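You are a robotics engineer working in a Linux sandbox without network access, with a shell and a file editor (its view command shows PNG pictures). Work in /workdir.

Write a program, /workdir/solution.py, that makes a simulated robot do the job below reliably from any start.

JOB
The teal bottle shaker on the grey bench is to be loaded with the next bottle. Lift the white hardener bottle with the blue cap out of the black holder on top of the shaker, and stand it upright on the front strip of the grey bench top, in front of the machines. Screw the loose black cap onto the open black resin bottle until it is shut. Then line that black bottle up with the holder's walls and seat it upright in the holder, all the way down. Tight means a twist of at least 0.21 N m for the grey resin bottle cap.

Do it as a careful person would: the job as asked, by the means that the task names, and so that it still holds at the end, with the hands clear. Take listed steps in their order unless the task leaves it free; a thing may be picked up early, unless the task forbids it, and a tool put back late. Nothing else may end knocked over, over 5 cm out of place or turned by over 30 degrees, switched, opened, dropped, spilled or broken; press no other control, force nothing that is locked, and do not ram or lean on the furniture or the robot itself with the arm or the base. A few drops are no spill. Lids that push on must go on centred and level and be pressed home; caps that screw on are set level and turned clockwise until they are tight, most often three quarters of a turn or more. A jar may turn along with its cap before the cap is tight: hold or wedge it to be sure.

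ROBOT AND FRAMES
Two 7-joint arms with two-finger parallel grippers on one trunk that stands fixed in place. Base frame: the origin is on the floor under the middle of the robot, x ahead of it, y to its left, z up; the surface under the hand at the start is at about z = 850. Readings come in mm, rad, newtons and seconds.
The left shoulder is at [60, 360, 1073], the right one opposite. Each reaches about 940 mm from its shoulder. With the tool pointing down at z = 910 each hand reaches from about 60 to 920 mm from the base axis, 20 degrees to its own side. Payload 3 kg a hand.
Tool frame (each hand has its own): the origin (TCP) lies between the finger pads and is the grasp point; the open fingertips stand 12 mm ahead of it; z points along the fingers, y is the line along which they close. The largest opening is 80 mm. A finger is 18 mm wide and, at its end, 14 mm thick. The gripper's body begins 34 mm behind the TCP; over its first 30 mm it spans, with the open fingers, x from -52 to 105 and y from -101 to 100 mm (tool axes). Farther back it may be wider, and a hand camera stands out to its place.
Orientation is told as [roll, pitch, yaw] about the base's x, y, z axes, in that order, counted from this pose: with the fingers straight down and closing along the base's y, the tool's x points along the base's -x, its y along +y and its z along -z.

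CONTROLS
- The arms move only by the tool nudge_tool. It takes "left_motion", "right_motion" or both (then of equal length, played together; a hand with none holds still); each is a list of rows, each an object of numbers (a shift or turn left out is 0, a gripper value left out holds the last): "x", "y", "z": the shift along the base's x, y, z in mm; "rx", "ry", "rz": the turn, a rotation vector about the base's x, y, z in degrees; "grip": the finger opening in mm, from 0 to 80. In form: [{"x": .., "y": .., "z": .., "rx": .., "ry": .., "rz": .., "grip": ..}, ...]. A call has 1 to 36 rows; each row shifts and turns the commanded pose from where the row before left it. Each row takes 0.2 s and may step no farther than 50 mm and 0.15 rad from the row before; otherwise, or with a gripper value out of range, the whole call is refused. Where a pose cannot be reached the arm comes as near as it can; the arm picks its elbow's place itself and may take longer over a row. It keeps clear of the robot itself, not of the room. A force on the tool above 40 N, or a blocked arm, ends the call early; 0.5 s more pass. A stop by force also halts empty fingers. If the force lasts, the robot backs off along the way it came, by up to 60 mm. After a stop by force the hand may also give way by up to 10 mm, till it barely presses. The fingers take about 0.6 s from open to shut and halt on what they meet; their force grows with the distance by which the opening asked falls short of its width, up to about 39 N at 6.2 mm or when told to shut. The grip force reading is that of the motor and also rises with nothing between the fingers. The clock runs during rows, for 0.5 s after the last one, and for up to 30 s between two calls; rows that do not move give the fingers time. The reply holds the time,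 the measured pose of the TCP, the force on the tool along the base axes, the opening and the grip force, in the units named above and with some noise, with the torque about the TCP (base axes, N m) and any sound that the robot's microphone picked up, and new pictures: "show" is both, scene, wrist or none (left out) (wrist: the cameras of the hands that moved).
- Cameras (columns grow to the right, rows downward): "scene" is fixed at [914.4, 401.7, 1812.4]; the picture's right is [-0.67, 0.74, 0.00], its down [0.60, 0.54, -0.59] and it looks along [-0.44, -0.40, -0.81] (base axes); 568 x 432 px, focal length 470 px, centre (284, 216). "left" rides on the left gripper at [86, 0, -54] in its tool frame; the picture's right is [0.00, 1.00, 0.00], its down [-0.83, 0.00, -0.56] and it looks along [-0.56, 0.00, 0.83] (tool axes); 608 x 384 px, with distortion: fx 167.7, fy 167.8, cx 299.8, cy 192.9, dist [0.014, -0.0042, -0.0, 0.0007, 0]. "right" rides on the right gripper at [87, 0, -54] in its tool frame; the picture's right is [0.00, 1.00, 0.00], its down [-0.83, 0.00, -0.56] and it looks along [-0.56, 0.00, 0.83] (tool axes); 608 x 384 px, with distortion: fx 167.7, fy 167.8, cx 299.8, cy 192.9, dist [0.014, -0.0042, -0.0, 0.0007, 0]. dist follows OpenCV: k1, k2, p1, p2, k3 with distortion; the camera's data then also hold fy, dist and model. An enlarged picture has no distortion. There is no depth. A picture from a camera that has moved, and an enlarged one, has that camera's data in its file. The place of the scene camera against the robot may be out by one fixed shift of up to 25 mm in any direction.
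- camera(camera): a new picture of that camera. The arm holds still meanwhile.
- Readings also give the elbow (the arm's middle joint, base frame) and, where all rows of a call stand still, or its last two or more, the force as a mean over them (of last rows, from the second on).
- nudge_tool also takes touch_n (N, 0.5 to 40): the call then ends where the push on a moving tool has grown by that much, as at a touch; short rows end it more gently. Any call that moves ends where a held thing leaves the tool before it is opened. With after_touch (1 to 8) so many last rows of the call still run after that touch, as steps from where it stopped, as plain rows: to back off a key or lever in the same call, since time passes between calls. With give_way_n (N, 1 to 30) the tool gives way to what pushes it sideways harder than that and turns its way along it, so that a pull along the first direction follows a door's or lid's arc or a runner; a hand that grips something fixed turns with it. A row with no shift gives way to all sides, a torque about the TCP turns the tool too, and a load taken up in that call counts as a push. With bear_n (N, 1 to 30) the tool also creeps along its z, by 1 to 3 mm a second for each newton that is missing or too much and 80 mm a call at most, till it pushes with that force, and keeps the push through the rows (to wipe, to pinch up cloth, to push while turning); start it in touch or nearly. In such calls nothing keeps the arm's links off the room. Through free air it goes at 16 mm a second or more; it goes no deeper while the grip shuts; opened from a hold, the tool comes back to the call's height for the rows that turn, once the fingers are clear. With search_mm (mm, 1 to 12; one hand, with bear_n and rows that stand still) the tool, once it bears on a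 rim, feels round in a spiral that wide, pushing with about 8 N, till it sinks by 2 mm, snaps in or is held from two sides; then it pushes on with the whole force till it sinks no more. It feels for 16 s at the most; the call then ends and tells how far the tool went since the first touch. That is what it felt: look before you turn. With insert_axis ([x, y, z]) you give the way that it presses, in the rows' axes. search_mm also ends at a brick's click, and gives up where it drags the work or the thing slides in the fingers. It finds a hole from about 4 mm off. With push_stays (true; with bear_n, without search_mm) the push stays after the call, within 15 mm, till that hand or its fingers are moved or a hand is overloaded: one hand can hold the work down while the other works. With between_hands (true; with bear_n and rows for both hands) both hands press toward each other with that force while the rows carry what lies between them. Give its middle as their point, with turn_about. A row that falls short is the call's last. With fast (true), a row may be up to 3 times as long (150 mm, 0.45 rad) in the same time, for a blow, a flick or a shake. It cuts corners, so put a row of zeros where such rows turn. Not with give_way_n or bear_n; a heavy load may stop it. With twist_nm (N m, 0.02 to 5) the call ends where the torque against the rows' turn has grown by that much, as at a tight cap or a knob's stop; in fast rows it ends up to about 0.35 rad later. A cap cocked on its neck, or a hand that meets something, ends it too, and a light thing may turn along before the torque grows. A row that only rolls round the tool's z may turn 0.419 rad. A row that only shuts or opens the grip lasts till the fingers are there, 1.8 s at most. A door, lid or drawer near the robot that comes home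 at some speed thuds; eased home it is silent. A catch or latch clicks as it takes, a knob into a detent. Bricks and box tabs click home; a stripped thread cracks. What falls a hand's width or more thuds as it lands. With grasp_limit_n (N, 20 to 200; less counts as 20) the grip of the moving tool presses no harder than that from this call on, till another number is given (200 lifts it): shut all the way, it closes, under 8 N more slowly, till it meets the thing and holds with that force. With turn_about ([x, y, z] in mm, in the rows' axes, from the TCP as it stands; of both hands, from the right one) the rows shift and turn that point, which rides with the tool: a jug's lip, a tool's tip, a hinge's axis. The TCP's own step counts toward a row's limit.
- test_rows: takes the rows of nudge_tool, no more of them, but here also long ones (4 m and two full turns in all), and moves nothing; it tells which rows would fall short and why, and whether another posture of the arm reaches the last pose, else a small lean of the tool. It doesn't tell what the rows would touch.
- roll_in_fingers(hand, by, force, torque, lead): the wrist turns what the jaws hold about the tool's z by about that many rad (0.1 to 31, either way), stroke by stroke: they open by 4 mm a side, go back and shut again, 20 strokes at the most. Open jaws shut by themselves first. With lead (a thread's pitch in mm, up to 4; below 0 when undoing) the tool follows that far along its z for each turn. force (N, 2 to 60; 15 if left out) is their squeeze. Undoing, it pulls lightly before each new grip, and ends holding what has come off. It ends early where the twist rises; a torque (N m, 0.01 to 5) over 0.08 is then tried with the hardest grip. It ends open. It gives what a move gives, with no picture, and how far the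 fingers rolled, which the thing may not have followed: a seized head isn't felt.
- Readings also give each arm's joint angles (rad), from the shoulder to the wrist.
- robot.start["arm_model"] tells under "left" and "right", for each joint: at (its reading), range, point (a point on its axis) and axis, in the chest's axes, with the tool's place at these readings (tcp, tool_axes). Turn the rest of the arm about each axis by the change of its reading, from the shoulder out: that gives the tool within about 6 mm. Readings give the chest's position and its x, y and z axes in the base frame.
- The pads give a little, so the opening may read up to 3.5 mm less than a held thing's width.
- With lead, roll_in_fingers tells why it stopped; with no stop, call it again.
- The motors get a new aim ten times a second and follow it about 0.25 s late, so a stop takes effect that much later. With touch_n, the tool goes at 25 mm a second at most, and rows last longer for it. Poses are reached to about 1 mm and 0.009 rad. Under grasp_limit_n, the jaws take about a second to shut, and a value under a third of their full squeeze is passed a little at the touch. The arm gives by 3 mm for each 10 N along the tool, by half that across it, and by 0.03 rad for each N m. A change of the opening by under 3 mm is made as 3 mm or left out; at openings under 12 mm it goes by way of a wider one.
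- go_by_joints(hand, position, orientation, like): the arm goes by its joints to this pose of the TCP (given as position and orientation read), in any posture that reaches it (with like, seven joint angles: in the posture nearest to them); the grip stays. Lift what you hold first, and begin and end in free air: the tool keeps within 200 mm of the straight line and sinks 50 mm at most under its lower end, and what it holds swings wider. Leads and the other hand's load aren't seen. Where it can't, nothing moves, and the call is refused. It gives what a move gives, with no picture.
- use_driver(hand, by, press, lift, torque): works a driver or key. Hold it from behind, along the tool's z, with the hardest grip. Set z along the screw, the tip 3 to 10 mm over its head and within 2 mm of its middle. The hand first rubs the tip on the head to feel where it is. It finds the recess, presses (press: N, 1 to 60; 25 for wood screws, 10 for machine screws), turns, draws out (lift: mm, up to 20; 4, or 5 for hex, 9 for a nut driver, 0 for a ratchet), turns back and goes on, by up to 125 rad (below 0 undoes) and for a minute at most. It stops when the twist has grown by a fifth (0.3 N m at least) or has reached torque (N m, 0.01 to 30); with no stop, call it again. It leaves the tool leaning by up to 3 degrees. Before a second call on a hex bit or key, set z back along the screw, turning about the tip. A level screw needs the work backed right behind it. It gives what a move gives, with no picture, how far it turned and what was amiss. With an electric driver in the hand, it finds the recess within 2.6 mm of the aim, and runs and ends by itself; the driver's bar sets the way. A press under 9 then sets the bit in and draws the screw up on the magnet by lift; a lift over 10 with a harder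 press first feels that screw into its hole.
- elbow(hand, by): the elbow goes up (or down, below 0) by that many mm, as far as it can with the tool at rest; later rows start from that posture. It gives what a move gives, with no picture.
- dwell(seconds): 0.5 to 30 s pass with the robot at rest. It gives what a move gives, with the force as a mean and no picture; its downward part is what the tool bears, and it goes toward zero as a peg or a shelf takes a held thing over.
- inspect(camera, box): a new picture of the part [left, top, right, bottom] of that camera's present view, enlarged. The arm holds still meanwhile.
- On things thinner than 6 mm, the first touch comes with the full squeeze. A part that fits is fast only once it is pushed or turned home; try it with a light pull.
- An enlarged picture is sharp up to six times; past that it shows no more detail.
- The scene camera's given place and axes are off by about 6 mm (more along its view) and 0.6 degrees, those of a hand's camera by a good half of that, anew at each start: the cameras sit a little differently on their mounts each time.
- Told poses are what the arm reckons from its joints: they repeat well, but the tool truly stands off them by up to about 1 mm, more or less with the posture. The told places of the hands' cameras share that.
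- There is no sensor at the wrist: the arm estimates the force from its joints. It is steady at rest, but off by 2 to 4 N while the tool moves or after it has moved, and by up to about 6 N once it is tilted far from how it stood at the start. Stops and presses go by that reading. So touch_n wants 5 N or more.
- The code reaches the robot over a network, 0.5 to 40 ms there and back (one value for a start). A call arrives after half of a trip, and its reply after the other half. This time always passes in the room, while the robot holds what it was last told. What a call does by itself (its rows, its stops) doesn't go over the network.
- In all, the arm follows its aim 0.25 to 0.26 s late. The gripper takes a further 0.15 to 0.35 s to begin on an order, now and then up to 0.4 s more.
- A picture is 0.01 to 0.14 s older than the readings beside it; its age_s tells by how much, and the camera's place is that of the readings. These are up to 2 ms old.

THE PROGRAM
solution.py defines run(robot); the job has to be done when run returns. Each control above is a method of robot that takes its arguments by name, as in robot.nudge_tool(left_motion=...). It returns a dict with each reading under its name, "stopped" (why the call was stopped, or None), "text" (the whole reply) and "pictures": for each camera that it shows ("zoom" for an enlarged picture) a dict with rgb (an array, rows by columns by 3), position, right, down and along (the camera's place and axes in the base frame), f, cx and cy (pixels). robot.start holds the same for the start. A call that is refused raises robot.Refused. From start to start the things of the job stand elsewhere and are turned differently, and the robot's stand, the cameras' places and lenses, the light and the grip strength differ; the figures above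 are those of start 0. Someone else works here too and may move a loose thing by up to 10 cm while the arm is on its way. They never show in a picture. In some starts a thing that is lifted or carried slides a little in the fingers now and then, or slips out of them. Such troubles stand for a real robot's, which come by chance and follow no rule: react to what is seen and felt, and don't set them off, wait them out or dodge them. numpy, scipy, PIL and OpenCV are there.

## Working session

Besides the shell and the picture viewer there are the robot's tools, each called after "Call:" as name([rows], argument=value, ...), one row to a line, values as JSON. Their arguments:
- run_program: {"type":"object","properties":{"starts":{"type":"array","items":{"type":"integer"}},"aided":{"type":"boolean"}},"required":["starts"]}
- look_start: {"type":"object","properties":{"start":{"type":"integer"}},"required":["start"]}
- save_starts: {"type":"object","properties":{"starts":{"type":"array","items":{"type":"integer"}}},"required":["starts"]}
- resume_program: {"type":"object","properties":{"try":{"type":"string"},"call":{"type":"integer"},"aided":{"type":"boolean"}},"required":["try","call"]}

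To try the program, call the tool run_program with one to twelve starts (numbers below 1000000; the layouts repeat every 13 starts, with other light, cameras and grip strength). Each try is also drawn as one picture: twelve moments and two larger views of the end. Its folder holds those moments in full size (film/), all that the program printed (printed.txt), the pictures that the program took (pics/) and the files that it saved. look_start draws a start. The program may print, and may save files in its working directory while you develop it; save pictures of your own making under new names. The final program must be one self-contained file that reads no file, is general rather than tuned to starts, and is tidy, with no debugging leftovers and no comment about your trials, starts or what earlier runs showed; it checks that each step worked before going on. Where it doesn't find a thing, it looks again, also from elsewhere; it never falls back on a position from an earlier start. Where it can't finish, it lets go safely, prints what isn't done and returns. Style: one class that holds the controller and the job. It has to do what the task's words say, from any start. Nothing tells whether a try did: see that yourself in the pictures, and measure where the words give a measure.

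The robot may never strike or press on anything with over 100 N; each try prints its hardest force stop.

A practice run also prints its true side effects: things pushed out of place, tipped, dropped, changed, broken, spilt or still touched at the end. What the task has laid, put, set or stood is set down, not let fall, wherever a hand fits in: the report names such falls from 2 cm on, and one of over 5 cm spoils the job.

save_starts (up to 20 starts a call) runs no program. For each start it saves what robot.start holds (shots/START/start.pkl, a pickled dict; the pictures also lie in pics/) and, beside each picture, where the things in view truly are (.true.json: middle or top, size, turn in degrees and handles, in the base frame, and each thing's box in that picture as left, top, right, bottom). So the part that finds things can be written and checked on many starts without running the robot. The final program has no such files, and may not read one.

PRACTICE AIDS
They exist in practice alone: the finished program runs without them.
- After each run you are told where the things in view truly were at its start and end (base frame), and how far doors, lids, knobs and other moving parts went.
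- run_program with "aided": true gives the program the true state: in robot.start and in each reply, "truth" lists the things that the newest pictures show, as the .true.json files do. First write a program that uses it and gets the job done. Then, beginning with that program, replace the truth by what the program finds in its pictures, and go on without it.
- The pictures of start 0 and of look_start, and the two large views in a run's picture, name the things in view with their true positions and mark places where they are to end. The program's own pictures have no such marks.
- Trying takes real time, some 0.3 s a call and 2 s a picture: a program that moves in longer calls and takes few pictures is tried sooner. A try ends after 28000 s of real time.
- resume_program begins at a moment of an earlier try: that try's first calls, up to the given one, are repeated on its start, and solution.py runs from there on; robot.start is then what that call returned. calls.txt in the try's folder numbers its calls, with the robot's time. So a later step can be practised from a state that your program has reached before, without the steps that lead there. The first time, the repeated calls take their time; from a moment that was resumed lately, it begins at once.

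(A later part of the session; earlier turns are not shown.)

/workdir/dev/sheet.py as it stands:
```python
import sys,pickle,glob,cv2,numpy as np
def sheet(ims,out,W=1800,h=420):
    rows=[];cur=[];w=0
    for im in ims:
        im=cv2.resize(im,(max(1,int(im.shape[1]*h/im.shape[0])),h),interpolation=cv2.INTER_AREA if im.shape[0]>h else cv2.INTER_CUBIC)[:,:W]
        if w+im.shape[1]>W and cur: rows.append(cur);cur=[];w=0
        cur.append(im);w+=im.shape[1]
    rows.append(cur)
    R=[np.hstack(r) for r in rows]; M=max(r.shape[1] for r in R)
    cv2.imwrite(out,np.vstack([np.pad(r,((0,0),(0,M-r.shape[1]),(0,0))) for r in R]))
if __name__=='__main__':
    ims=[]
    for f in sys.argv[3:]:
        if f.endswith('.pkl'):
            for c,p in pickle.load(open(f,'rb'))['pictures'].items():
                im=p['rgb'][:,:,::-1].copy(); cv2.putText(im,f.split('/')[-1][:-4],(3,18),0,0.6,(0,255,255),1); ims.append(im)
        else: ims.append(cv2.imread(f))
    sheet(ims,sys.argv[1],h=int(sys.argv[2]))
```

Call:
run_program(starts=[114,12,5,7], aided=true)

```text
start 114: the program ran to its end; ended at 155 s after 155 calls; force stops 0; side effects: epoxy b tipped; picture: runs/010_start114/film.png
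truly, at the start (base frame, mm): hardener bottle middle [840.0, -190.0, 1020.0], turned 90.0 degrees; resin bench front edge top [610.0, 360.0, 850.0], turned -90.0 degrees; grey resin bottle middle [616.0, -84.0, 934.0], turned 171.0 degrees; hardener bottle cap middle [840.0, -190.0, 1087.0], turned 90.0 degrees; grey resin bottle cap middle [600.0, -250.0, 860.0], turned 90.0 degrees; bottle shaker mix button middle [745.0, -175.0, 898.0], slid to -0.0 (shut 0.0, open 3.0); bottle shaker holder middle [840.0, -190.0, 960.0], slid to -0.0 (shut -8.0, open 8.0); bottle shaker power switch middle [745.0, -135.0, 902.0], turned to -7.0 degrees (shut -7.0, open 7.0); bottle shaker plug middle [790.0, -345.0, 882.0], turned 90.0 degrees; stirring stick middle [746.0, -460.0, 920.0], turned 90.0 degrees; bottle shaker middle [840.0, -190.0, 892.0], turned -90.0 degrees; stirrer pot middle [730.0, -460.0, 890.0], turned 90.0 degrees; sooty hot end middle [620.0, 80.0, 873.0], turned -90.0 degrees; sooty hot end middle [620.0, 150.0, 873.0], turned -90.0 degrees; mixing cup middle [620.0, -530.0, 893.0], turned -110.0 degrees
truly, at the end (base frame, mm): hardener bottle middle [605.0, 285.0, 925.0], turned 134.0 degrees; resin bench front edge top [610.0, 360.0, 850.0], turned -90.0 degrees; grey resin bottle middle [840.0, -190.0, 1030.0], turned 179.0 degrees; grey resin bottle cap middle [840.0, -190.0, 1108.0], turned -161.0 degrees; bottle shaker holder middle [840.0, -190.0, 960.0], slid to 0.0 (shut -8.0, open 8.0); bottle shaker power switch middle [745.0, -135.0, 902.0], turned to -7.0 degrees (shut -7.0, open 7.0); bottle shaker middle [840.0, -190.0, 892.0], turned -90.0 degrees; bottle shaker plug middle [790.0, -345.0, 882.0], turned 90.0 degrees; bottle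 shaker cord middle [881.0, -315.0, 865.0]; sanding stick middle [1140.0, -170.0, 1248.0], turned -90.0 degrees; ultrasonic cleaner lid middle [854.0, 130.0, 1005.0], turned to -0.0 degrees (shut 0.0, open 95.0); stirring stick middle [746.0, -460.0, 920.0], turned 90.0 degrees; nozzle spanner middle [1140.0, -52.0, 1253.0], turned -90.0 degrees; stirrer pot middle [730.0, -460.0, 890.0], turned 90.0 degrees; hardener bottle cap middle [601.0, 326.0, 979.0], turned 134.0 degrees; vacuum pot power switch middle [825.0, -495.0, 905.0], turned to -7.0 degrees (shut -7.0, open 7.0)
truly, parts that move: bottle shaker mix button slides from 0 (shut) to 3 (open) mm: -0 at the start, -0 to -0 on the way, -0 at the end; bottle shaker holder slides from -8 (shut) to 8 (open) mm: -0 at the start, -0 to -0 on the way, 0 at the end; bottle shaker power switch turns from -7 (shut) to 7 (open) degrees: -7 at the start, -7 to -7 on the way, -7 at the end; ultrasonic cleaner lid turns from 0 (shut) to 95 (open) degrees: -0 at the start, -0 to -0 on the way, -0 at the end; ultrasonic cleaner clean button slides from 0 (shut) to 3 (open) mm: -0 at the start, -0 to -0 on the way, -0 at the end; ultrasonic cleaner power switch turns from -7 (shut) to 7 (open) degrees: -7 at the start, -7 to -7 on the way, -7 at the end; curing chamber door turns from 0 (shut) to 110 (open) degrees: 0 at the start, 0 to 0 on the way, 0 at the end; curing chamber cure button slides from 0 (shut) to 3 (open) mm: -0 at the start, -0 to -0 on the way, -0 at the end

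start 12: the program ran to its end; ended at 166 s after 155 calls; force stops 0; side effects: none; picture: runs/010_start12/film.png
truly, at the start (base frame, mm): hardener bottle middle [790.0, -140.0, 1020.0], turned 90.0 degrees; resin bench front edge top [560.0, 410.0, 850.0], turned -90.0 degrees; grey resin bottle middle [562.0, -35.0, 934.0], turned 48.0 degrees; grey resin bottle cap middle [550.0, -200.0, 860.0], turned 90.0 degrees; ultrasonic cleaner lid middle [804.0, 180.0, 1005.0], turned to -0.0 degrees (shut 0.0, open 95.0); hardener bottle cap middle [790.0, -140.0, 1087.0], turned 90.0 degrees; stirring stick middle [696.0, -410.0, 920.0], turned 90.0 degrees; mixing cup middle [570.0, -480.0, 893.0], turned -110.0 degrees; ultrasonic cleaner clean button middle [724.0, 205.0, 898.0], slid to -0.0 (shut 0.0, open 3.0); ultrasonic cleaner power switch middle [724.0, 250.0, 902.0], turned to -7.0 degrees (shut -7.0, open 7.0); sooty hot end middle [570.0, 200.0, 873.0], turned -90.0 degrees; bottle shaker mix button middle [695.0, -125.0, 898.0], slid to -0.0 (shut 0.0, open 3.0); sooty hot end middle [570.0, 130.0, 873.0], turned -90.0 degrees; stirrer pot middle [680.0, -410.0, 890.0], turned 90.0 degrees; bottle shaker plug middle [740.0, -295.0, 882.0], turned 90.0 degrees; bottle shaker power switch middle [695.0, -85.0, 902.0], turned to -7.0 degrees (shut -7.0, open 7.0)
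truly, at the end (base frame, mm): hardener bottle middle [559.0, 284.0, 924.0], turned 131.0 degrees; resin bench front edge top [560.0, 410.0, 850.0], turned -90.0 degrees; grey resin bottle middle [788.0, -141.0, 1030.0], turned 90.0 degrees; grey resin bottle cap middle [788.0, -141.0, 1108.0], turned 78.0 degrees; bottle shaker holder middle [790.0, -139.0, 960.0], slid to -0.5 (shut -8.0, open 8.0); bottle shaker mix button middle [695.0, -125.0, 898.0], slid to -0.0 (shut 0.0, open 3.0); bottle shaker power switch middle [695.0, -85.0, 902.0], turned to -7.0 degrees (shut -7.0, open 7.0); bottle shaker middle [790.0, -140.0, 892.0], turned -90.0 degrees; bottle shaker plug middle [740.0, -295.0, 882.0], turned 90.0 degrees; bottle shaker cord middle [830.0, -266.0, 865.0]; sanding stick middle [1090.0, -120.0, 1248.0], turned -90.0 degrees; ultrasonic cleaner lid middle [804.0, 180.0, 1005.0], turned to -0.0 degrees (shut 0.0, open 95.0); stirring stick middle [696.0, -410.0, 920.0], turned 90.0 degrees; nozzle spanner middle [1090.0, -2.0, 1253.0], turned -90.0 degrees; hardener bottle cap middle [559.0, 284.0, 991.0], turned 131.0 degrees; stirrer pot middle [680.0, -410.0, 890.0], turned 90.0 degrees
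truly, parts that move: ultrasonic cleaner lid turns from 0 (shut) to 95 (open) degrees: -0 at the start, -0 to -0 on the way, -0 at the end; ultrasonic cleaner clean button slides from 0 (shut) to 3 (open) mm: -0 at the start, -0 to -0 on the way, -0 at the end; ultrasonic cleaner power switch turns from -7 (shut) to 7 (open) degrees: -7 at the start, -7 to -7 on the way, -7 at the end; bottle shaker mix button slides from 0 (shut) to 3 (open) mm: -0 at the start, -0 to -0 on the way, -0 at the end; bottle shaker power switch turns from -7 (shut) to 7 (open) degrees: -7 at the start, -7 to -7 on the way, -7 at the end; bottle shaker holder slides from -8 (shut) to 8 (open) mm: -0 at the start, -0.5 to -0 on the way, -0.5 at the end; vacuum pot power switch turns from -7 (shut) to 7 (open) degrees: -7 at the start, -7 to -7 on the way, -7 at the end; curing chamber door turns from 0 (shut) to 110 (open) degrees: 0 at the start, 0 to 0 on the way, 0 at the end

start 5: the program ran to its end; ended at 162 s after 155 calls; force stops 0; side effects: none; picture: runs/010_start5/film.png
truly, at the start (base frame, mm): hardener bottle middle [792.0, -234.0, 1020.0], turned -165.0 degrees; resin bench front edge top [560.0, 310.0, 850.0], turned -90.0 degrees; grey resin bottle middle [554.0, -168.0, 934.0], turned 165.0 degrees; bottle shaker holder well top [790.0, -240.0, 946.0], turned -90.0 degrees; hardener bottle cap middle [792.0, -234.0, 1087.0], turned -165.0 degrees; ultrasonic cleaner lid middle [804.0, 80.0, 1005.0], turned to -0.0 degrees (shut 0.0, open 95.0); grey resin bottle cap middle [550.0, -300.0, 860.0], turned 90.0 degrees; sooty hot end middle [570.0, 30.0, 873.0], turned -90.0 degrees; sooty hot end middle [570.0, 100.0, 873.0], turned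 -90.0 degrees; ultrasonic cleaner clean button middle [724.0, 105.0, 898.0], slid to -0.0 (shut 0.0, open 3.0); ultrasonic cleaner power switch middle [723.0, 150.0, 902.0], turned to -7.0 degrees (shut -7.0, open 7.0); bottle shaker mix button middle [695.0, -225.0, 898.0], slid to -0.0 (shut 0.0, open 3.0); bottle shaker holder middle [790.0, -240.0, 960.0], slid to -0.0 (shut -8.0, open 8.0); stirring stick middle [697.0, -510.0, 920.0], turned 90.0 degrees; bottle shaker power switch middle [695.0, -185.0, 902.0], turned to -7.0 degrees (shut -7.0, open 7.0); bottle shaker plug middle [740.0, -395.0, 882.0], turned 90.0 degrees
truly, at the end (base frame, mm): hardener bottle middle [534.0, 216.0, 924.0], turned 137.0 degrees; resin bench front edge top [560.0, 310.0, 850.0], turned -90.0 degrees; grey resin bottle middle [790.0, -240.0, 1030.0], turned 180.0 degrees; grey resin bottle cap middle [790.0, -240.0, 1108.0], turned -158.0 degrees; bottle shaker holder middle [790.0, -240.0, 960.0], slid to -0.0 (shut -8.0, open 8.0); bottle shaker power switch middle [695.0, -185.0, 902.0], turned to -7.0 degrees (shut -7.0, open 7.0); bottle shaker middle [790.0, -240.0, 892.0], turned -90.0 degrees; bottle shaker plug middle [740.0, -395.0, 882.0], turned 90.0 degrees; bottle shaker cord middle [831.0, -365.0, 865.0]; sanding stick middle [1090.0, -220.0, 1248.0], turned -90.0 degrees; ultrasonic cleaner lid middle [804.0, 80.0, 1005.0], turned to -0.0 degrees (shut 0.0, open 95.0); stirring stick middle [697.0, -510.0, 920.0], turned 90.0 degrees; nozzle spanner middle [1090.0, -102.0, 1253.0], turned -90.0 degrees; stirrer pot middle [680.0, -510.0, 890.0], turned 90.0 degrees; vacuum pot power switch middle [775.0, -545.0, 905.0], turned to -7.0 degrees (shut -7.0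, open 7.0); washed resin rabbit middle [564.0, 460.0, 882.0], turned -90.0 degrees
truly, parts that move: ultrasonic cleaner lid turns from 0 (shut) to 95 (open) degrees: -0 at the start, -0 to -0 on the way, -0 at the end; ultrasonic cleaner clean button slides from 0 (shut) to 3 (open) mm: -0 at the start, -0 to -0 on the way, -0 at the end; ultrasonic cleaner power switch turns from -7 (shut) to 7 (open) degrees: -7 at the start, -7 to -7 on the way, -7 at the end; bottle shaker mix button slides from 0 (shut) to 3 (open) mm: -0 at the start, -0 to -0 on the way, -0 at the end; bottle shaker holder slides from -8 (shut) to 8 (open) mm: -0 at the start, -0 to -0 on the way, -0 at the end; bottle shaker power switch turns from -7 (shut) to 7 (open) degrees: -7 at the start, -7 to -7 on the way, -7 at the end; curing chamber door turns from 0 (shut) to 110 (open) degrees: 0 at the start, 0 to 0 on the way, 0 at the end; curing chamber cure button slides from 0 (shut) to 3 (open) mm: -0 at the start, -0 to -0 on the way, -0 at the end

start 7: the program ran to its end; ended at 162 s after 155 calls; force stops 0; side effects: epoxy b tipped; picture: runs/010_start7/film.png
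truly, at the start (base frame, mm): hardener bottle middle [740.0, -190.0, 1020.0], turned 90.0 degrees; resin bench front edge top [510.0, 360.0, 850.0], turned -90.0 degrees; grey resin bottle middle [533.0, -105.0, 934.0], turned -131.0 degrees; hardener bottle cap middle [740.0, -190.0, 1087.0], turned 90.0 degrees; ultrasonic cleaner lid middle [754.0, 130.0, 1005.0], turned to -0.0 degrees (shut 0.0, open 95.0); stirring stick middle [646.0, -460.0, 920.0], turned 90.0 degrees; bottle shaker plug middle [690.0, -345.0, 882.0], turned 90.0 degrees; bottle shaker holder middle [740.0, -190.0, 960.0], slid to -0.0 (shut -8.0, open 8.0); stirrer pot middle [630.0, -460.0, 890.0], turned 90.0 degrees; ultrasonic cleaner clean button middle [674.0, 155.0, 898.0], slid to -0.0 (shut 0.0, open 3.0); sooty hot end middle [520.0, 80.0, 873.0], turned -90.0 degrees; ultrasonic cleaner power switch middle [674.0, 200.0, 902.0], turned to -7.0 degrees (shut -7.0, open 7.0); sooty hot end middle [520.0, 150.0, 873.0], turned -90.0 degrees; bottle shaker mix button middle [645.0, -175.0, 898.0], slid to -0.0 (shut 0.0, open 3.0); grey resin bottle cap middle [500.0, -250.0, 860.0], turned 90.0 degrees; vacuum pot power switch middle [725.0, -495.0, 905.0], turned to -7.0 degrees (shut -7.0, open 7.0)
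truly, at the end (base frame, mm): hardener bottle middle [505.0, 355.0, 882.0], turned -164.0 degrees; grey resin bottle middle [739.0, -191.0, 1030.0], turned -91.0 degrees; grey resin bottle cap middle [739.0, -191.0, 1108.0], turned -122.0 degrees; bottle shaker holder middle [740.0, -190.0, 960.0], slid to -0.5 (shut -8.0, open 8.0); bottle shaker mix button middle [645.0, -175.0, 898.0], slid to -0.0 (shut 0.0, open 3.0); bottle shaker power switch middle [645.0, -135.0, 902.0], turned to -7.0 degrees (shut -7.0, open 7.0); bottle shaker middle [740.0, -190.0, 892.0], turned -90.0 degrees; bottle shaker plug middle [690.0, -345.0, 882.0], turned 90.0 degrees; bottle shaker cord middle [780.0, -316.0, 865.0]; sanding stick middle [1040.0, -170.0, 1248.0], turned -90.0 degrees; ultrasonic cleaner lid middle [754.0, 130.0, 1005.0], turned to -0.0 degrees (shut 0.0, open 95.0); hardener bottle cap middle [486.0, 420.0, 882.0], turned -164.0 degrees; stirring stick middle [646.0, -460.0, 920.0], turned 90.0 degrees; nozzle spanner middle [1040.0, -52.0, 1253.0], turned -90.0 degrees; washed resin rabbit middle [514.0, 510.0, 882.0], turned -90.0 degrees; curing chamber door middle [662.0, 466.0, 1044.0], turned to 0.0 degrees (shut 0.0, open 110.0)
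truly, parts that move: ultrasonic cleaner lid turns from 0 (shut) to 95 (open) degrees: -0 at the start, -0 to -0 on the way, -0 at the end; bottle shaker holder slides from -8 (shut) to 8 (open) mm: -0 at the start, -0.5 to -0 on the way, -0.5 at the end; ultrasonic cleaner clean button slides from 0 (shut) to 3 (open) mm: -0 at the start, -0 to -0 on the way, -0 at the end; ultrasonic cleaner power switch turns from -7 (shut) to 7 (open) degrees: -7 at the start, -7 to -7 on the way, -7 at the end; bottle shaker mix button slides from 0 (shut) to 3 (open) mm: -0 at the start, -0 to -0 on the way, -0 at the end; vacuum pot power switch turns from -7 (shut) to 7 (open) degrees: -7 at the start, -7 to -7 on the way, -7 at the end; bottle shaker power switch turns from -7 (shut) to 7 (open) degrees: -7 at the start, -7 to -7 on the way, -7 at the end; vacuum pot lid turns from 0 (shut) to 100 (open) degrees: -0 at the start, -0 to -0 on the way, -0 at the end
```

```bash
cd /workdir && cat runs/010_start114/log.txt | cut -c1-230; for s in 7 5 12; do echo; grep -E "gripH|lift2|carry2|lower|touch|placed|onB|rolled" runs/010_start$s/log.txt | cut -c1-200; done; python - <<'E'
import pickle,glob
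for s in (114,7,5,12):
    for f in sorted(glob.glob(f'runs/010_start{s}/p*.pkl')):
        if any(k in f for k in ('rightgripH.','rightliftH.','rightcarryH.','rightlowerH.','rightplaced.')):
            d=pickle.load(open(f,'rb')); print(s,f.split('/')[-1],d['right_position'],[(t['centre'],t['tilt']) for t in d['truth'] if t['name'].startswith('hardener')])
E
python dev/sheet.py v/a.png 290 runs/010_start114/p*_right{gripH,liftH,carryH,lowerH,placed}.pkl runs/010_start7/p*_right{lowerH,placed}.pkl
```

```text
18.2  [ 629.6  129.1 1174.9] w 79.9 F [-0.8, -0.7, -0.3] j4 0.527  | SHORT [ 629.6  129.1 1174.9] ['right hand out of reach, approached as far as the arm can: row 9 (row ']
23.6 atH [ 840.6 -190.4 1086.5] w 79.9 F [0.8, 0.6, 0.4] j4 1.592  []
25.5 gripH [ 840.1 -190.2 1086. ] w 38.9 F [0.8, 0.0, -0.7] j4 1.595  []
27.5 lift2 [ 840.8 -190.4 1182.7] w 38.9 F [0.2, 0.2, -2.8] j4 1.45  []
31.6 carry2 [ 609.1  234.7 1178.3] w 38.9 F [0.4, -0.6, -2.1] j4 1.398  []
33.6 lower [ 609.   234.7 1010.8] w 38.9 F [-0.2, -0.5, -1.0] j4 1.583  []
36.3 touch [609.8 234.8 989.8] w 38.9 F [-0.5, 0.2, 0.3] j4 1.585  ['stopped in row 10 (right hand): the force on the tool changed by as mu']
38.9 placed [ 580.6  200.1 1079.4] w 79.9 F [0.9, 0.5, -0.4] j4 1.763  []
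42.0 overW0 [ 778.7 -190.5 1150.3] w 79.9 F [-0.9, 1.1, -0.1] j4 1.339  []
43.1 overW1 [ 840.9 -189.3 1130.9] w 79.9 F [-0.1, 0.1, 0.1] j4 1.251  []
49.9 atC [ 599.3 -250.3  864.9] w 79.9 F [-0.9, 1.2, -0.2] j4 2.222  []
51.7 gripC [ 599.6 -250.4  864.6] w 39.3 F [-0.8, 0.7, 0.1] j4 2.222  []
63.2 atL [609.9 -83.2 909.5] w 79.9 F [-2.0, -2.7, 0.2] j4 1.936  []
64.7 gripL [611.1 -82.8 909.8] w 71.0 F [-3.3, -2.1, -0.6] j4 1.934  []
69.8 onB [1.5, 0] [ 617.3  -83.8 1032.6] w 39.3 F [-1.9, -0.7, 0.4] j4 1.833  ['stopped in row 7 (right hand): the force on the tool changed by as muc']
     [('bottle', [616.0, -83.0, 934.0], 171.0, 0), ('le cap', [617.0, -83.0, 1028.0], 96.0, 0)]
73.5 onB [0, 2] [ 615.8  -81.8 1032.7] w 39.3 F [-1.2, 0.2, -0.1] j4 1.833  ['stopped in row 7 (right hand): the force on the tool changed by as muc']
     [('bottle', [616.0, -84.0, 934.0], 171.0, 0), ('le cap', [616.0, -81.0, 1028.0], 97.0, 0)]
77.5 onB [-2.5, 0] [ 614.4  -83.8 1032.4] w 39.3 F [-0.9, 0.0, 0.0] j4 1.847  ['stopped in row 7 (right hand): the force on the tool changed by as muc']
     [('bottle', [616.0, -84.0, 934.0], 171.0, 0), ('le cap', [614.0, -83.0, 1028.0], 97.0, 0)]
81.2 onB [0, -3] [ 615.9  -86.8 1032.7] w 39.3 F [-1.4, 0.8, 1.9] j4 1.843  ['stopped in row 6 (right hand): the force on the tool changed by as muc']
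     [('bottle', [616.0, -84.0, 934.0], 171.0, 0), ('le cap', [616.0, -86.0, 1028.0], 96.0, 0)]
85.0 onB [4, 0] [ 620.7  -84.3 1032.7] w 39.3 F [-0.5, -0.4, -0.1] j4 1.822  ['stopped in row 7 (right hand): the force on the tool changed by as muc']
     [('bottle', [616.0, -84.0, 934.0], 171.0, 0), ('le cap', [621.0, -84.0, 1028.0], 97.0, 0)]
90.1 onB [0, 0] [ 616.3  -84.1 1019.1] w 39.3 F [-1.6, -0.8, 1.5] j4 1.855  ['stopped in row 14 (right hand): the force on the tool changed by as mu']
     [('bottle', [616.0, -83.0, 934.0], 171.0, 0), ('le cap', [616.0, -83.0, 1015.0], 96.0, 0)]
['fingers rolled: 4.643', 'strokes: 4', 'stopped: the twist at the wrist rose to the torque asked for']
118.6 capped [ 616.3  -82.7 1076.7] w 60.4 F [-1.5, 0.2, -1.3] j4 1.77  []
128.8 label130 [ 661.8 -137.8 1069.6] w 60.4 F [-0.1, 0.1, 0.3] j4 1.625  []
132.2 label30 [ 554.9 -119.5 1069.8] w 60.4 F [-0.9, -0.9, -1.6] j4 2.21  []
135.6 label-70 [ 593.1  -18.6 1069.4] w 60.4 F [-1.2, -0.6, -0.6] j4 1.684  []
141.2 atB [ 615.9  -83.8 1012.6] w 79.9 F [0.8, -0.1, -0.1] j4 2.215  []
142.8 gripB [ 615.9  -83.9 1012.5] w 39.3 F [0.8, -0.1, -0.4] j4 2.217  []
145.1 liftB2 [ 615.9  -83.9 1189.4] w 39.3 F [-0.2, 0.0, -3.7] j4 2.054  []
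147.7 overW [ 839.5 -190.1 1185.6] w 39.3 F [-1.1, 0.2, -4.4] j4 1.363  []
149.8 inW [ 840.3 -189.6 1125.2] w 39.3 F [-0.6, -0.1, -4.6] j4 1.461  []
151.9 seat [ 840.3 -190.  1108.7] w 39.3 F [-0.2, -0.3, -2.2] j4 1.484  ['stopped in row 8 (right hand): the force on the tool changed by as muc']
155.1 done [ 789.4 -190.1 1179.9] w 79.9 F [-0.8, -0.1, -0.3] j4 1.627  []
[('bottle', [840.0, -190.0, 1030.0], 179.0, 0), ('le cap', [840.0, -190.0, 1108.0], -161.0, 0)]

27.9 gripH [ 739.8 -190.2 1086.7] w 39.0 F [1.6, 1.6, -1.4] j4 2.019  []
29.9 lift2 [ 740.  -189.8 1182.9] w 39.0 F [1.5, 0.8, -4.4] j4 1.899  []
34.0 carry2 [ 511.1  234.1 1178.9] w 39.0 F [2.0, 1.3, -2.9] j4 1.712  []
36.8 lower [ 510.2  235.4 1010.6] w 39.0 F [1.0, 2.2, -3.6] j4 1.84  []
39.3 touch [509.6 236.1 990.7] w 39.0 F [0.4, 0.6, -1.0] j4 1.836  ['stopped in row 9 (right hand): the force on the tool changed by as muc']
42.2 placed [ 479.8  199.1 1079. ] w 80.0 F [1.3, 1.2, -0.8] j4 2.016  []
74.4 onB [1.5, 0] [ 533.9 -106.8 1032.3] w 38.7 F [-1.1, 0.6, 0.7] j4 2.159  ['stopped in row 6 (right hand): the force on the tool changed by as muc']
78.4 onB [0, 2] [ 532.7 -103.7 1032.3] w 38.7 F [1.3, 0.3, -0.8] j4 2.157  ['stopped in row 7 (right hand): the force on the tool changed by as muc']
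82.4 onB [-2.5, 0] [ 530.5 -106.2 1032.3] w 38.7 F [0.9, 0.9, -2.2] j4 2.178  ['stopped in row 8 (right hand): the force on the tool changed by as muc']
86.2 onB [0, -3] [ 533.2 -108.4 1032.5] w 38.7 F [1.3, 0.4, -0.4] j4 2.164  ['stopped in row 7 (right hand): the force on the tool changed by as muc']
90.0 onB [4, 0] [ 537.  -106.4 1032.3] w 38.7 F [1.4, 1.2, -0.5] j4 2.149  ['stopped in row 7 (right hand): the force on the tool changed by as muc']
95.2 onB [0, 0] [ 532.2 -105.7 1019.1] w 38.7 F [1.0, 1.2, 0.7] j4 2.182  ['stopped in row 14 (right hand): the force on the tool changed by as mu']
['fingers rolled: 4.625', 'strokes: 4', 'stopped: the twist at the wrist rose to the torque asked for']

27.7 gripH [ 791.9 -233.6 1087.6] w 39.2 F [0.7, -0.1, -0.7] j4 1.857  []
29.8 lift2 [ 791.9 -234.1 1182.1] w 39.2 F [2.6, 1.3, -3.1] j4 1.726  []
33.6 carry2 [ 560.1  184.3 1180.4] w 39.2 F [0.4, 1.3, -2.5] j4 1.751  []
35.8 lower [ 559.9  185.2 1010. ] w 39.2 F [1.0, 1.0, -2.1] j4 1.906  []
38.3 touch [560.4 185.5 991.5] w 39.2 F [-0.1, -0.1, -0.9] j4 1.906  ['stopped in row 9 (right hand): the force on the tool changed by as muc']
41.2 placed [ 530.5  149.9 1079.6] w 79.9 F [0.6, 2.1, -0.9] j4 2.059  []
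74.4 onB [1.5, 0] [ 555.4 -169.3 1032.5] w 39.6 F [1.1, 0.7, 0.5] j4 2.183  ['stopped in row 6 (right hand): the force on the tool changed by as muc']
79.0 onB [0, 2] [ 554.6 -166.7 1032.2] w 39.6 F [-0.4, -0.2, -0.6] j4 2.182  ['stopped in row 7 (right hand): the force on the tool changed by as muc']
83.0 onB [-2.5, 0] [ 552.1 -168.6 1031.9] w 39.6 F [-0.2, 1.8, -0.9] j4 2.199  ['stopped in row 8 (right hand): the force on the tool changed by as muc']
86.8 onB [0, -3] [ 554.3 -171.8 1032.3] w 39.6 F [0.1, 0.4, -0.5] j4 2.196  ['stopped in row 7 (right hand): the force on the tool changed by as muc']
90.7 onB [4, 0] [ 558.7 -168.8 1032.2] w 39.6 F [0.8, 1.7, -1.6] j4 2.171  ['stopped in row 7 (right hand): the force on the tool changed by as muc']
95.8 onB [0, 0] [ 554.4 -169.  1018.7] w 39.6 F [-0.7, -0.4, 0.5] j4 2.201  ['stopped in row 13 (right hand): the force on the tool changed by as mu']
['fingers rolled: 4.625', 'strokes: 4', 'stopped: the twist at the wrist rose to the torque asked for']

26.1 gripH [ 790.5 -140.  1087. ] w 39.0 F [1.6, -0.5, -1.2] j4 1.754  []
28.1 lift2 [ 789.3 -139.8 1182.2] w 39.0 F [1.6, -0.6, -2.2] j4 1.634  []
32.1 carry2 [ 560.6  284.9 1179.9] w 39.0 F [1.0, -0.3, -2.0] j4 1.349  []
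34.2 lower [ 559.7  285.2 1010.5] w 39.0 F [0.6, -0.4, 0.2] j4 1.531  []
36.7 touch [559.3 285.5 991.1] w 39.0 F [-0.8, -1.6, 0.1] j4 1.536  ['stopped in row 10 (right hand): the force on the tool changed by as mu']
39.6 placed [ 530.   249.8 1078.8] w 80.0 F [3.1, 0.8, 0.4] j4 1.726  []
71.8 onB [1.5, 0] [ 563.5  -36.2 1033.9] w 38.4 F [1.2, 1.0, -1.2] j4 1.932  ['stopped in row 6 (right hand): the force on the tool changed by as muc']
75.4 onB [0, 2] [ 563.   -33.9 1034. ] w 38.4 F [0.8, 1.0, 0.3] j4 1.918  ['stopped in row 6 (right hand): the force on the tool changed by as muc']
79.1 onB [-2.5, 0] [ 559.   -36.4 1033.8] w 38.4 F [1.0, 0.3, 0.0] j4 1.948  ['stopped in row 6 (right hand): the force on the tool changed by as muc']
82.9 onB [0, -3] [ 562.   -38.5 1033.8] w 38.4 F [0.3, -0.1, 0.9] j4 1.941  ['stopped in row 6 (right hand): the force on the tool changed by as muc']
86.6 onB [4, 0] [ 565.6  -35.8 1033.8] w 38.4 F [-0.4, 1.0, 0.5] j4 1.916  ['stopped in row 7 (right hand): the force on the tool changed by as muc']
90.2 onB [0, 0] [ 562.4  -35.9 1033.9] w 38.4 F [0.8, 0.0, 1.2] j4 1.932  ['stopped in row 6 (right hand): the force on the tool changed by as muc']
['fingers rolled: 7.278', 'strokes: 5', 'stopped: the twist at the wrist rose to the torque asked for']
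114 p024_rightgripH.pkl [840.1, -190.2, 1086.0] [([840.0, -190.0, 1020.0], 0), ([840.0, -191.0, 1088.0], 0)]
114 p026_rightliftH.pkl [840.8, -190.4, 1182.7] [([841.0, -190.0, 1117.0], 0), ([841.0, -191.0, 1184.0], 0)]
114 p028_rightcarryH.pkl [609.1, 234.7, 1178.3] [([609.0, 235.0, 1113.0], 0), ([609.0, 235.0, 1180.0], 0)]
114 p030_rightlowerH.pkl [609.0, 234.7, 1010.8] [([609.0, 234.0, 945.0], 0), ([610.0, 234.0, 1012.0], 0)]
114 p032_rightplaced.pkl [580.6, 200.1, 1079.4] [([609.0, 235.0, 924.0], 0), ([609.0, 235.0, 991.0], 0)]
7 p024_rightgripH.pkl [739.8, -190.2, 1086.7] [([740.0, -190.0, 1020.0], 0), ([740.0, -191.0, 1088.0], 0)]
7 p026_rightliftH.pkl [740.0, -189.8, 1182.9] [([740.0, -191.0, 1116.0], 0), ([740.0, -191.0, 1184.0], 0)]
7 p028_rightcarryH.pkl [511.1, 234.1, 1178.9] [([512.0, 234.0, 1112.0], 0), ([512.0, 234.0, 1180.0], 0)]
7 p030_rightlowerH.pkl [510.2, 235.4, 1010.6] [([511.0, 235.0, 944.0], 0), ([511.0, 235.0, 1011.0], 0)]
7 p032_rightplaced.pkl [479.8, 199.1, 1079.0] [([511.0, 235.0, 924.0], 0), ([511.0, 235.0, 991.0], 0)]
5 p024_rightgripH.pkl [791.9, -233.6, 1087.6] [([792.0, -234.0, 1020.0], 0), ([792.0, -234.0, 1088.0], 0)]
5 p026_rightliftH.pkl [791.9, -234.1, 1182.1] [([792.0, -234.0, 1115.0], 1), ([792.0, -234.0, 1182.0], 1)]
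5 p028_rightcarryH.pkl [560.1, 184.3, 1180.4] [([561.0, 184.0, 1113.0], 0), ([560.0, 185.0, 1180.0], 0)]
5 p030_rightlowerH.pkl [559.9, 185.2, 1010.0] [([560.0, 185.0, 943.0], 0), ([560.0, 185.0, 1010.0], 0)]
5 p032_rightplaced.pkl [530.5, 149.9, 1079.6] [([561.0, 185.0, 924.0], 0), ([561.0, 185.0, 991.0], 0)]
12 p024_rightgripH.pkl [790.5, -140.0, 1087.0] [([790.0, -141.0, 1020.0], 0), ([790.0, -141.0, 1088.0], 0)]
12 p026_rightliftH.pkl [789.3, -139.8, 1182.2] [([789.0, -140.0, 1115.0], 0), ([789.0, -141.0, 1183.0], 0)]
12 p028_rightcarryH.pkl [560.6, 284.9, 1179.9] [([561.0, 284.0, 1113.0], 0), ([561.0, 284.0, 1180.0], 0)]
12 p030_rightlowerH.pkl [559.7, 285.2, 1010.5] [([560.0, 284.0, 943.0], 0), ([560.0, 284.0, 1011.0], 0)]
12 p032_rightplaced.pkl [530.0, 249.8, 1078.8] [([559.0, 284.0, 924.0], 0), ([559.0, 284.0, 991.0], 0)]
```

View /workdir/v/a.png

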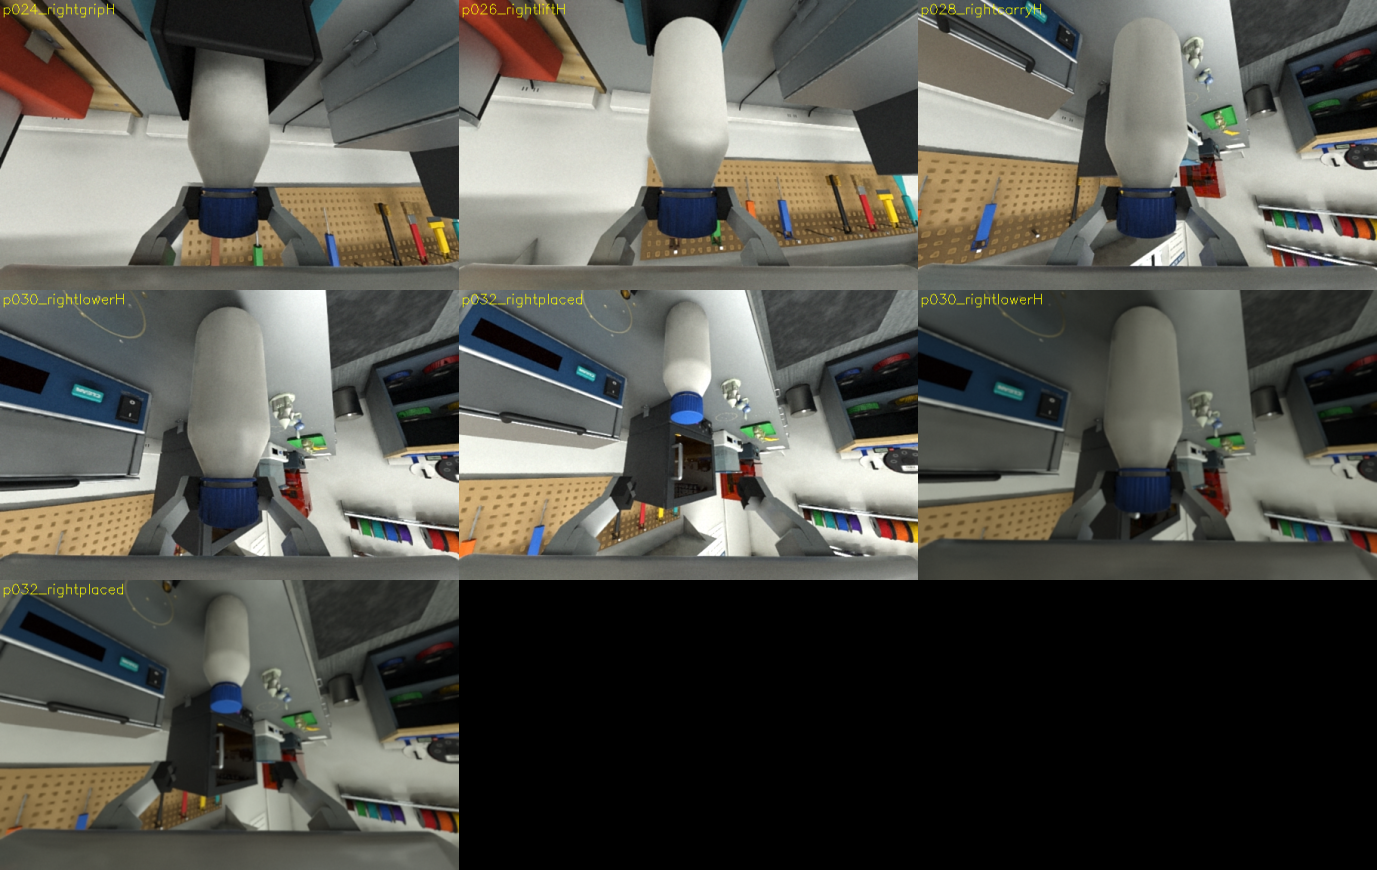

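```bash
cd /workdir && python - <<'E'
import pickle,glob
for s in (114,7,5,12):
    last=None
    for f in sorted(glob.glob(f'runs/010_start{s}/p*.pkl'))[31:]:
        d=pickle.load(open(f,'rb')); h=[(t['centre'],t['tilt']) for t in d['truth'] if t['name']=='hardener bottle']
        if h and h!=last: print(s,f.split('/')[-1],d['time_s'],h); last=h
        elif h: seen=f
    d=pickle.load(open(glob.glob(f'runs/010_start{s}/p*_leftpreL.pkl')[0],'rb')); print('  left elbow',d['left_elbow'],d['left_joint angles'],d['left_position'])
E
ls runs/010_start7/film
```

```text
114 p032_rightplaced.pkl 38.9 [([609.0, 235.0, 924.0], 0)]
114 p070_rightlabel130.pkl 128.8 [([605.0, 285.0, 925.0], 37)]
  left elbow [100.0, 103.8, 1271.1] [1.639, 0.719, -0.761, 2.115, -2.159, 0.93, -0.075] [549.9, -72.9, 910.0]
7 p032_rightplaced.pkl 42.2 [([511.0, 235.0, 924.0], 0)]
7 p070_rightlabel130.pkl 135.3 [([505.0, 355.0, 882.0], 90)]
  left elbow [57.0, 115.2, 1289.0] [1.813, 0.646, -0.749, 2.231, -2.009, 1.012, -0.155] [467.6, -92.9, 909.9]
5 p032_rightplaced.pkl 41.2 [([561.0, 185.0, 924.0], 0)]
5 p070_rightlabel130.pkl 134.5 [([534.0, 216.0, 924.0], 0)]
  left elbow [69.1, 90.9, 1257.9] [1.738, 0.763, -0.709, 2.005, -1.927, 0.939, -0.25] [489.3, -156.3, 909.0]
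12 p032_rightplaced.pkl 39.6 [([559.0, 284.0, 924.0], 0)]
  left elbow [70.9, 128.0, 1302.0] [1.785, 0.6, -0.824, 2.363, -2.183, 1.026, -0.012] [497.0, -22.4, 910.0]
00_0s.png
01_14s.png
02_24s.png
03_37s.png
04_47s.png
05_59s.png
06_69s.png
07_80s.png
08_92s.png
09_133s.png
10_152s.png
11_162s.png
```

View /workdir/runs/010_start7/film.png

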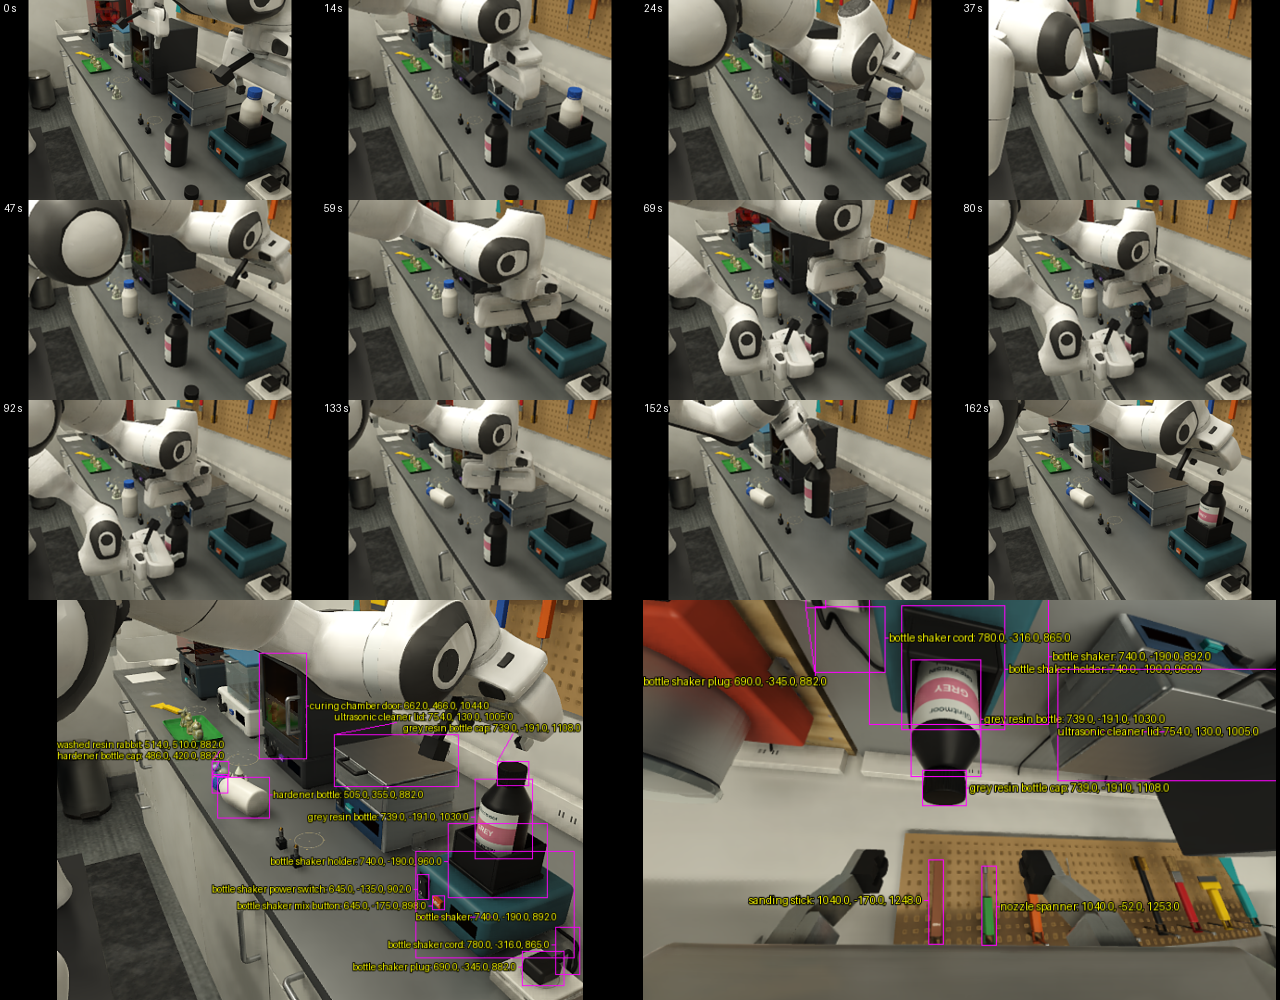

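```bash
cd /workdir
ls runs/010_start5 | grep -v '^p0.._right' | tr '\n' ' '; python dev/sheet.py v/a.png 290 runs/010_start5/p*_z*{calT_RB,cal0_RB,cal150_RB,emptyW_holder,emptyW1_holder,overC3_RC,liftC_RC,liftC2_RC,waitC_RB,overB_RB,leftpreL_RB,leftcapped_RC}.pkl 2>&1 | tail -1;  python dev/sheet.py v/a.png 280 $(for t in calT_RB cal0_RB cal150_RB emptyW_holder emptyW1_holder overC3_RC liftC_RC liftC2_RC waitC_RB overB_RB preL_RB capped_RC; do ls runs/010_start5/p*_z*$t.pkl | tail -1; done)
```

```text
calls.txt film film.png log.txt p002_zrightcal150_RB.pkl p003_zrightcal150_RC.pkl p005_zrightcal75_RB.pkl p006_zrightcal75_RC.pkl p008_zrightcal0_RB.pkl p009_zrightcal0_RC.pkl p011_zrightcalT_RB.pkl p012_zrightcalT_HC.pkl p013_zrightcalT_holder.pkl p015_zrightstrip_RB.pkl p017_zrightoverH_HC.pkl p018_zrightoverH_HB.pkl p019_zrightoverH_holder.pkl p021_zrightoverH2_HC.pkl p022_zrightoverH2_HB.pkl p023_zrightoverH2_holder.pkl p025_zrightgripH_HC.pkl p027_zrightliftH_HB.pkl p029_zrightcarryH_HB.pkl p031_zrightlowerH_HB.pkl p033_zrightplaced_HB.pkl p034_zrightplaced_HC.pkl p036_zrightemptyW_holder.pkl p038_zrightemptyW1_holder.pkl p040_zrightoverC_RC.pkl p041_zrightoverC_RB.pkl p043_zrightoverC3_RC.pkl p045_zrightgripC_RC.pkl p047_zrightliftC_RC.pkl p049_zrightliftC2_RC.pkl p051_zrightwaitC_RC.pkl p052_zrightwaitC_RB.pkl p054_zrightpreL_RB.pkl p055_leftpreL.pkl p056_zleftpreL_RB.pkl p058_zrightgripL_RB.pkl p060_zrightoverB_RC.pkl p061_zrightoverB_RB.pkl p068_leftcapped.pkl p069_zleftcapped_RC.pkl p071_zrightlabel130_RB.pkl p073_zrightlabel30_RB.pkl p075_zrightlabel-70_RB.pkl p077_zrightoverB3_RB.pkl p078_zrightoverB3_RC.pkl p080_zrightgripB_RB.pkl p082_zrightliftB_RB.pkl p084_zrightoverW_RB.pkl p085_zrightoverW_holder.pkl p087_zrightdone_RB.pkl p088_zrightdone_RC.pkl pics printed.txt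 solution.py 
```

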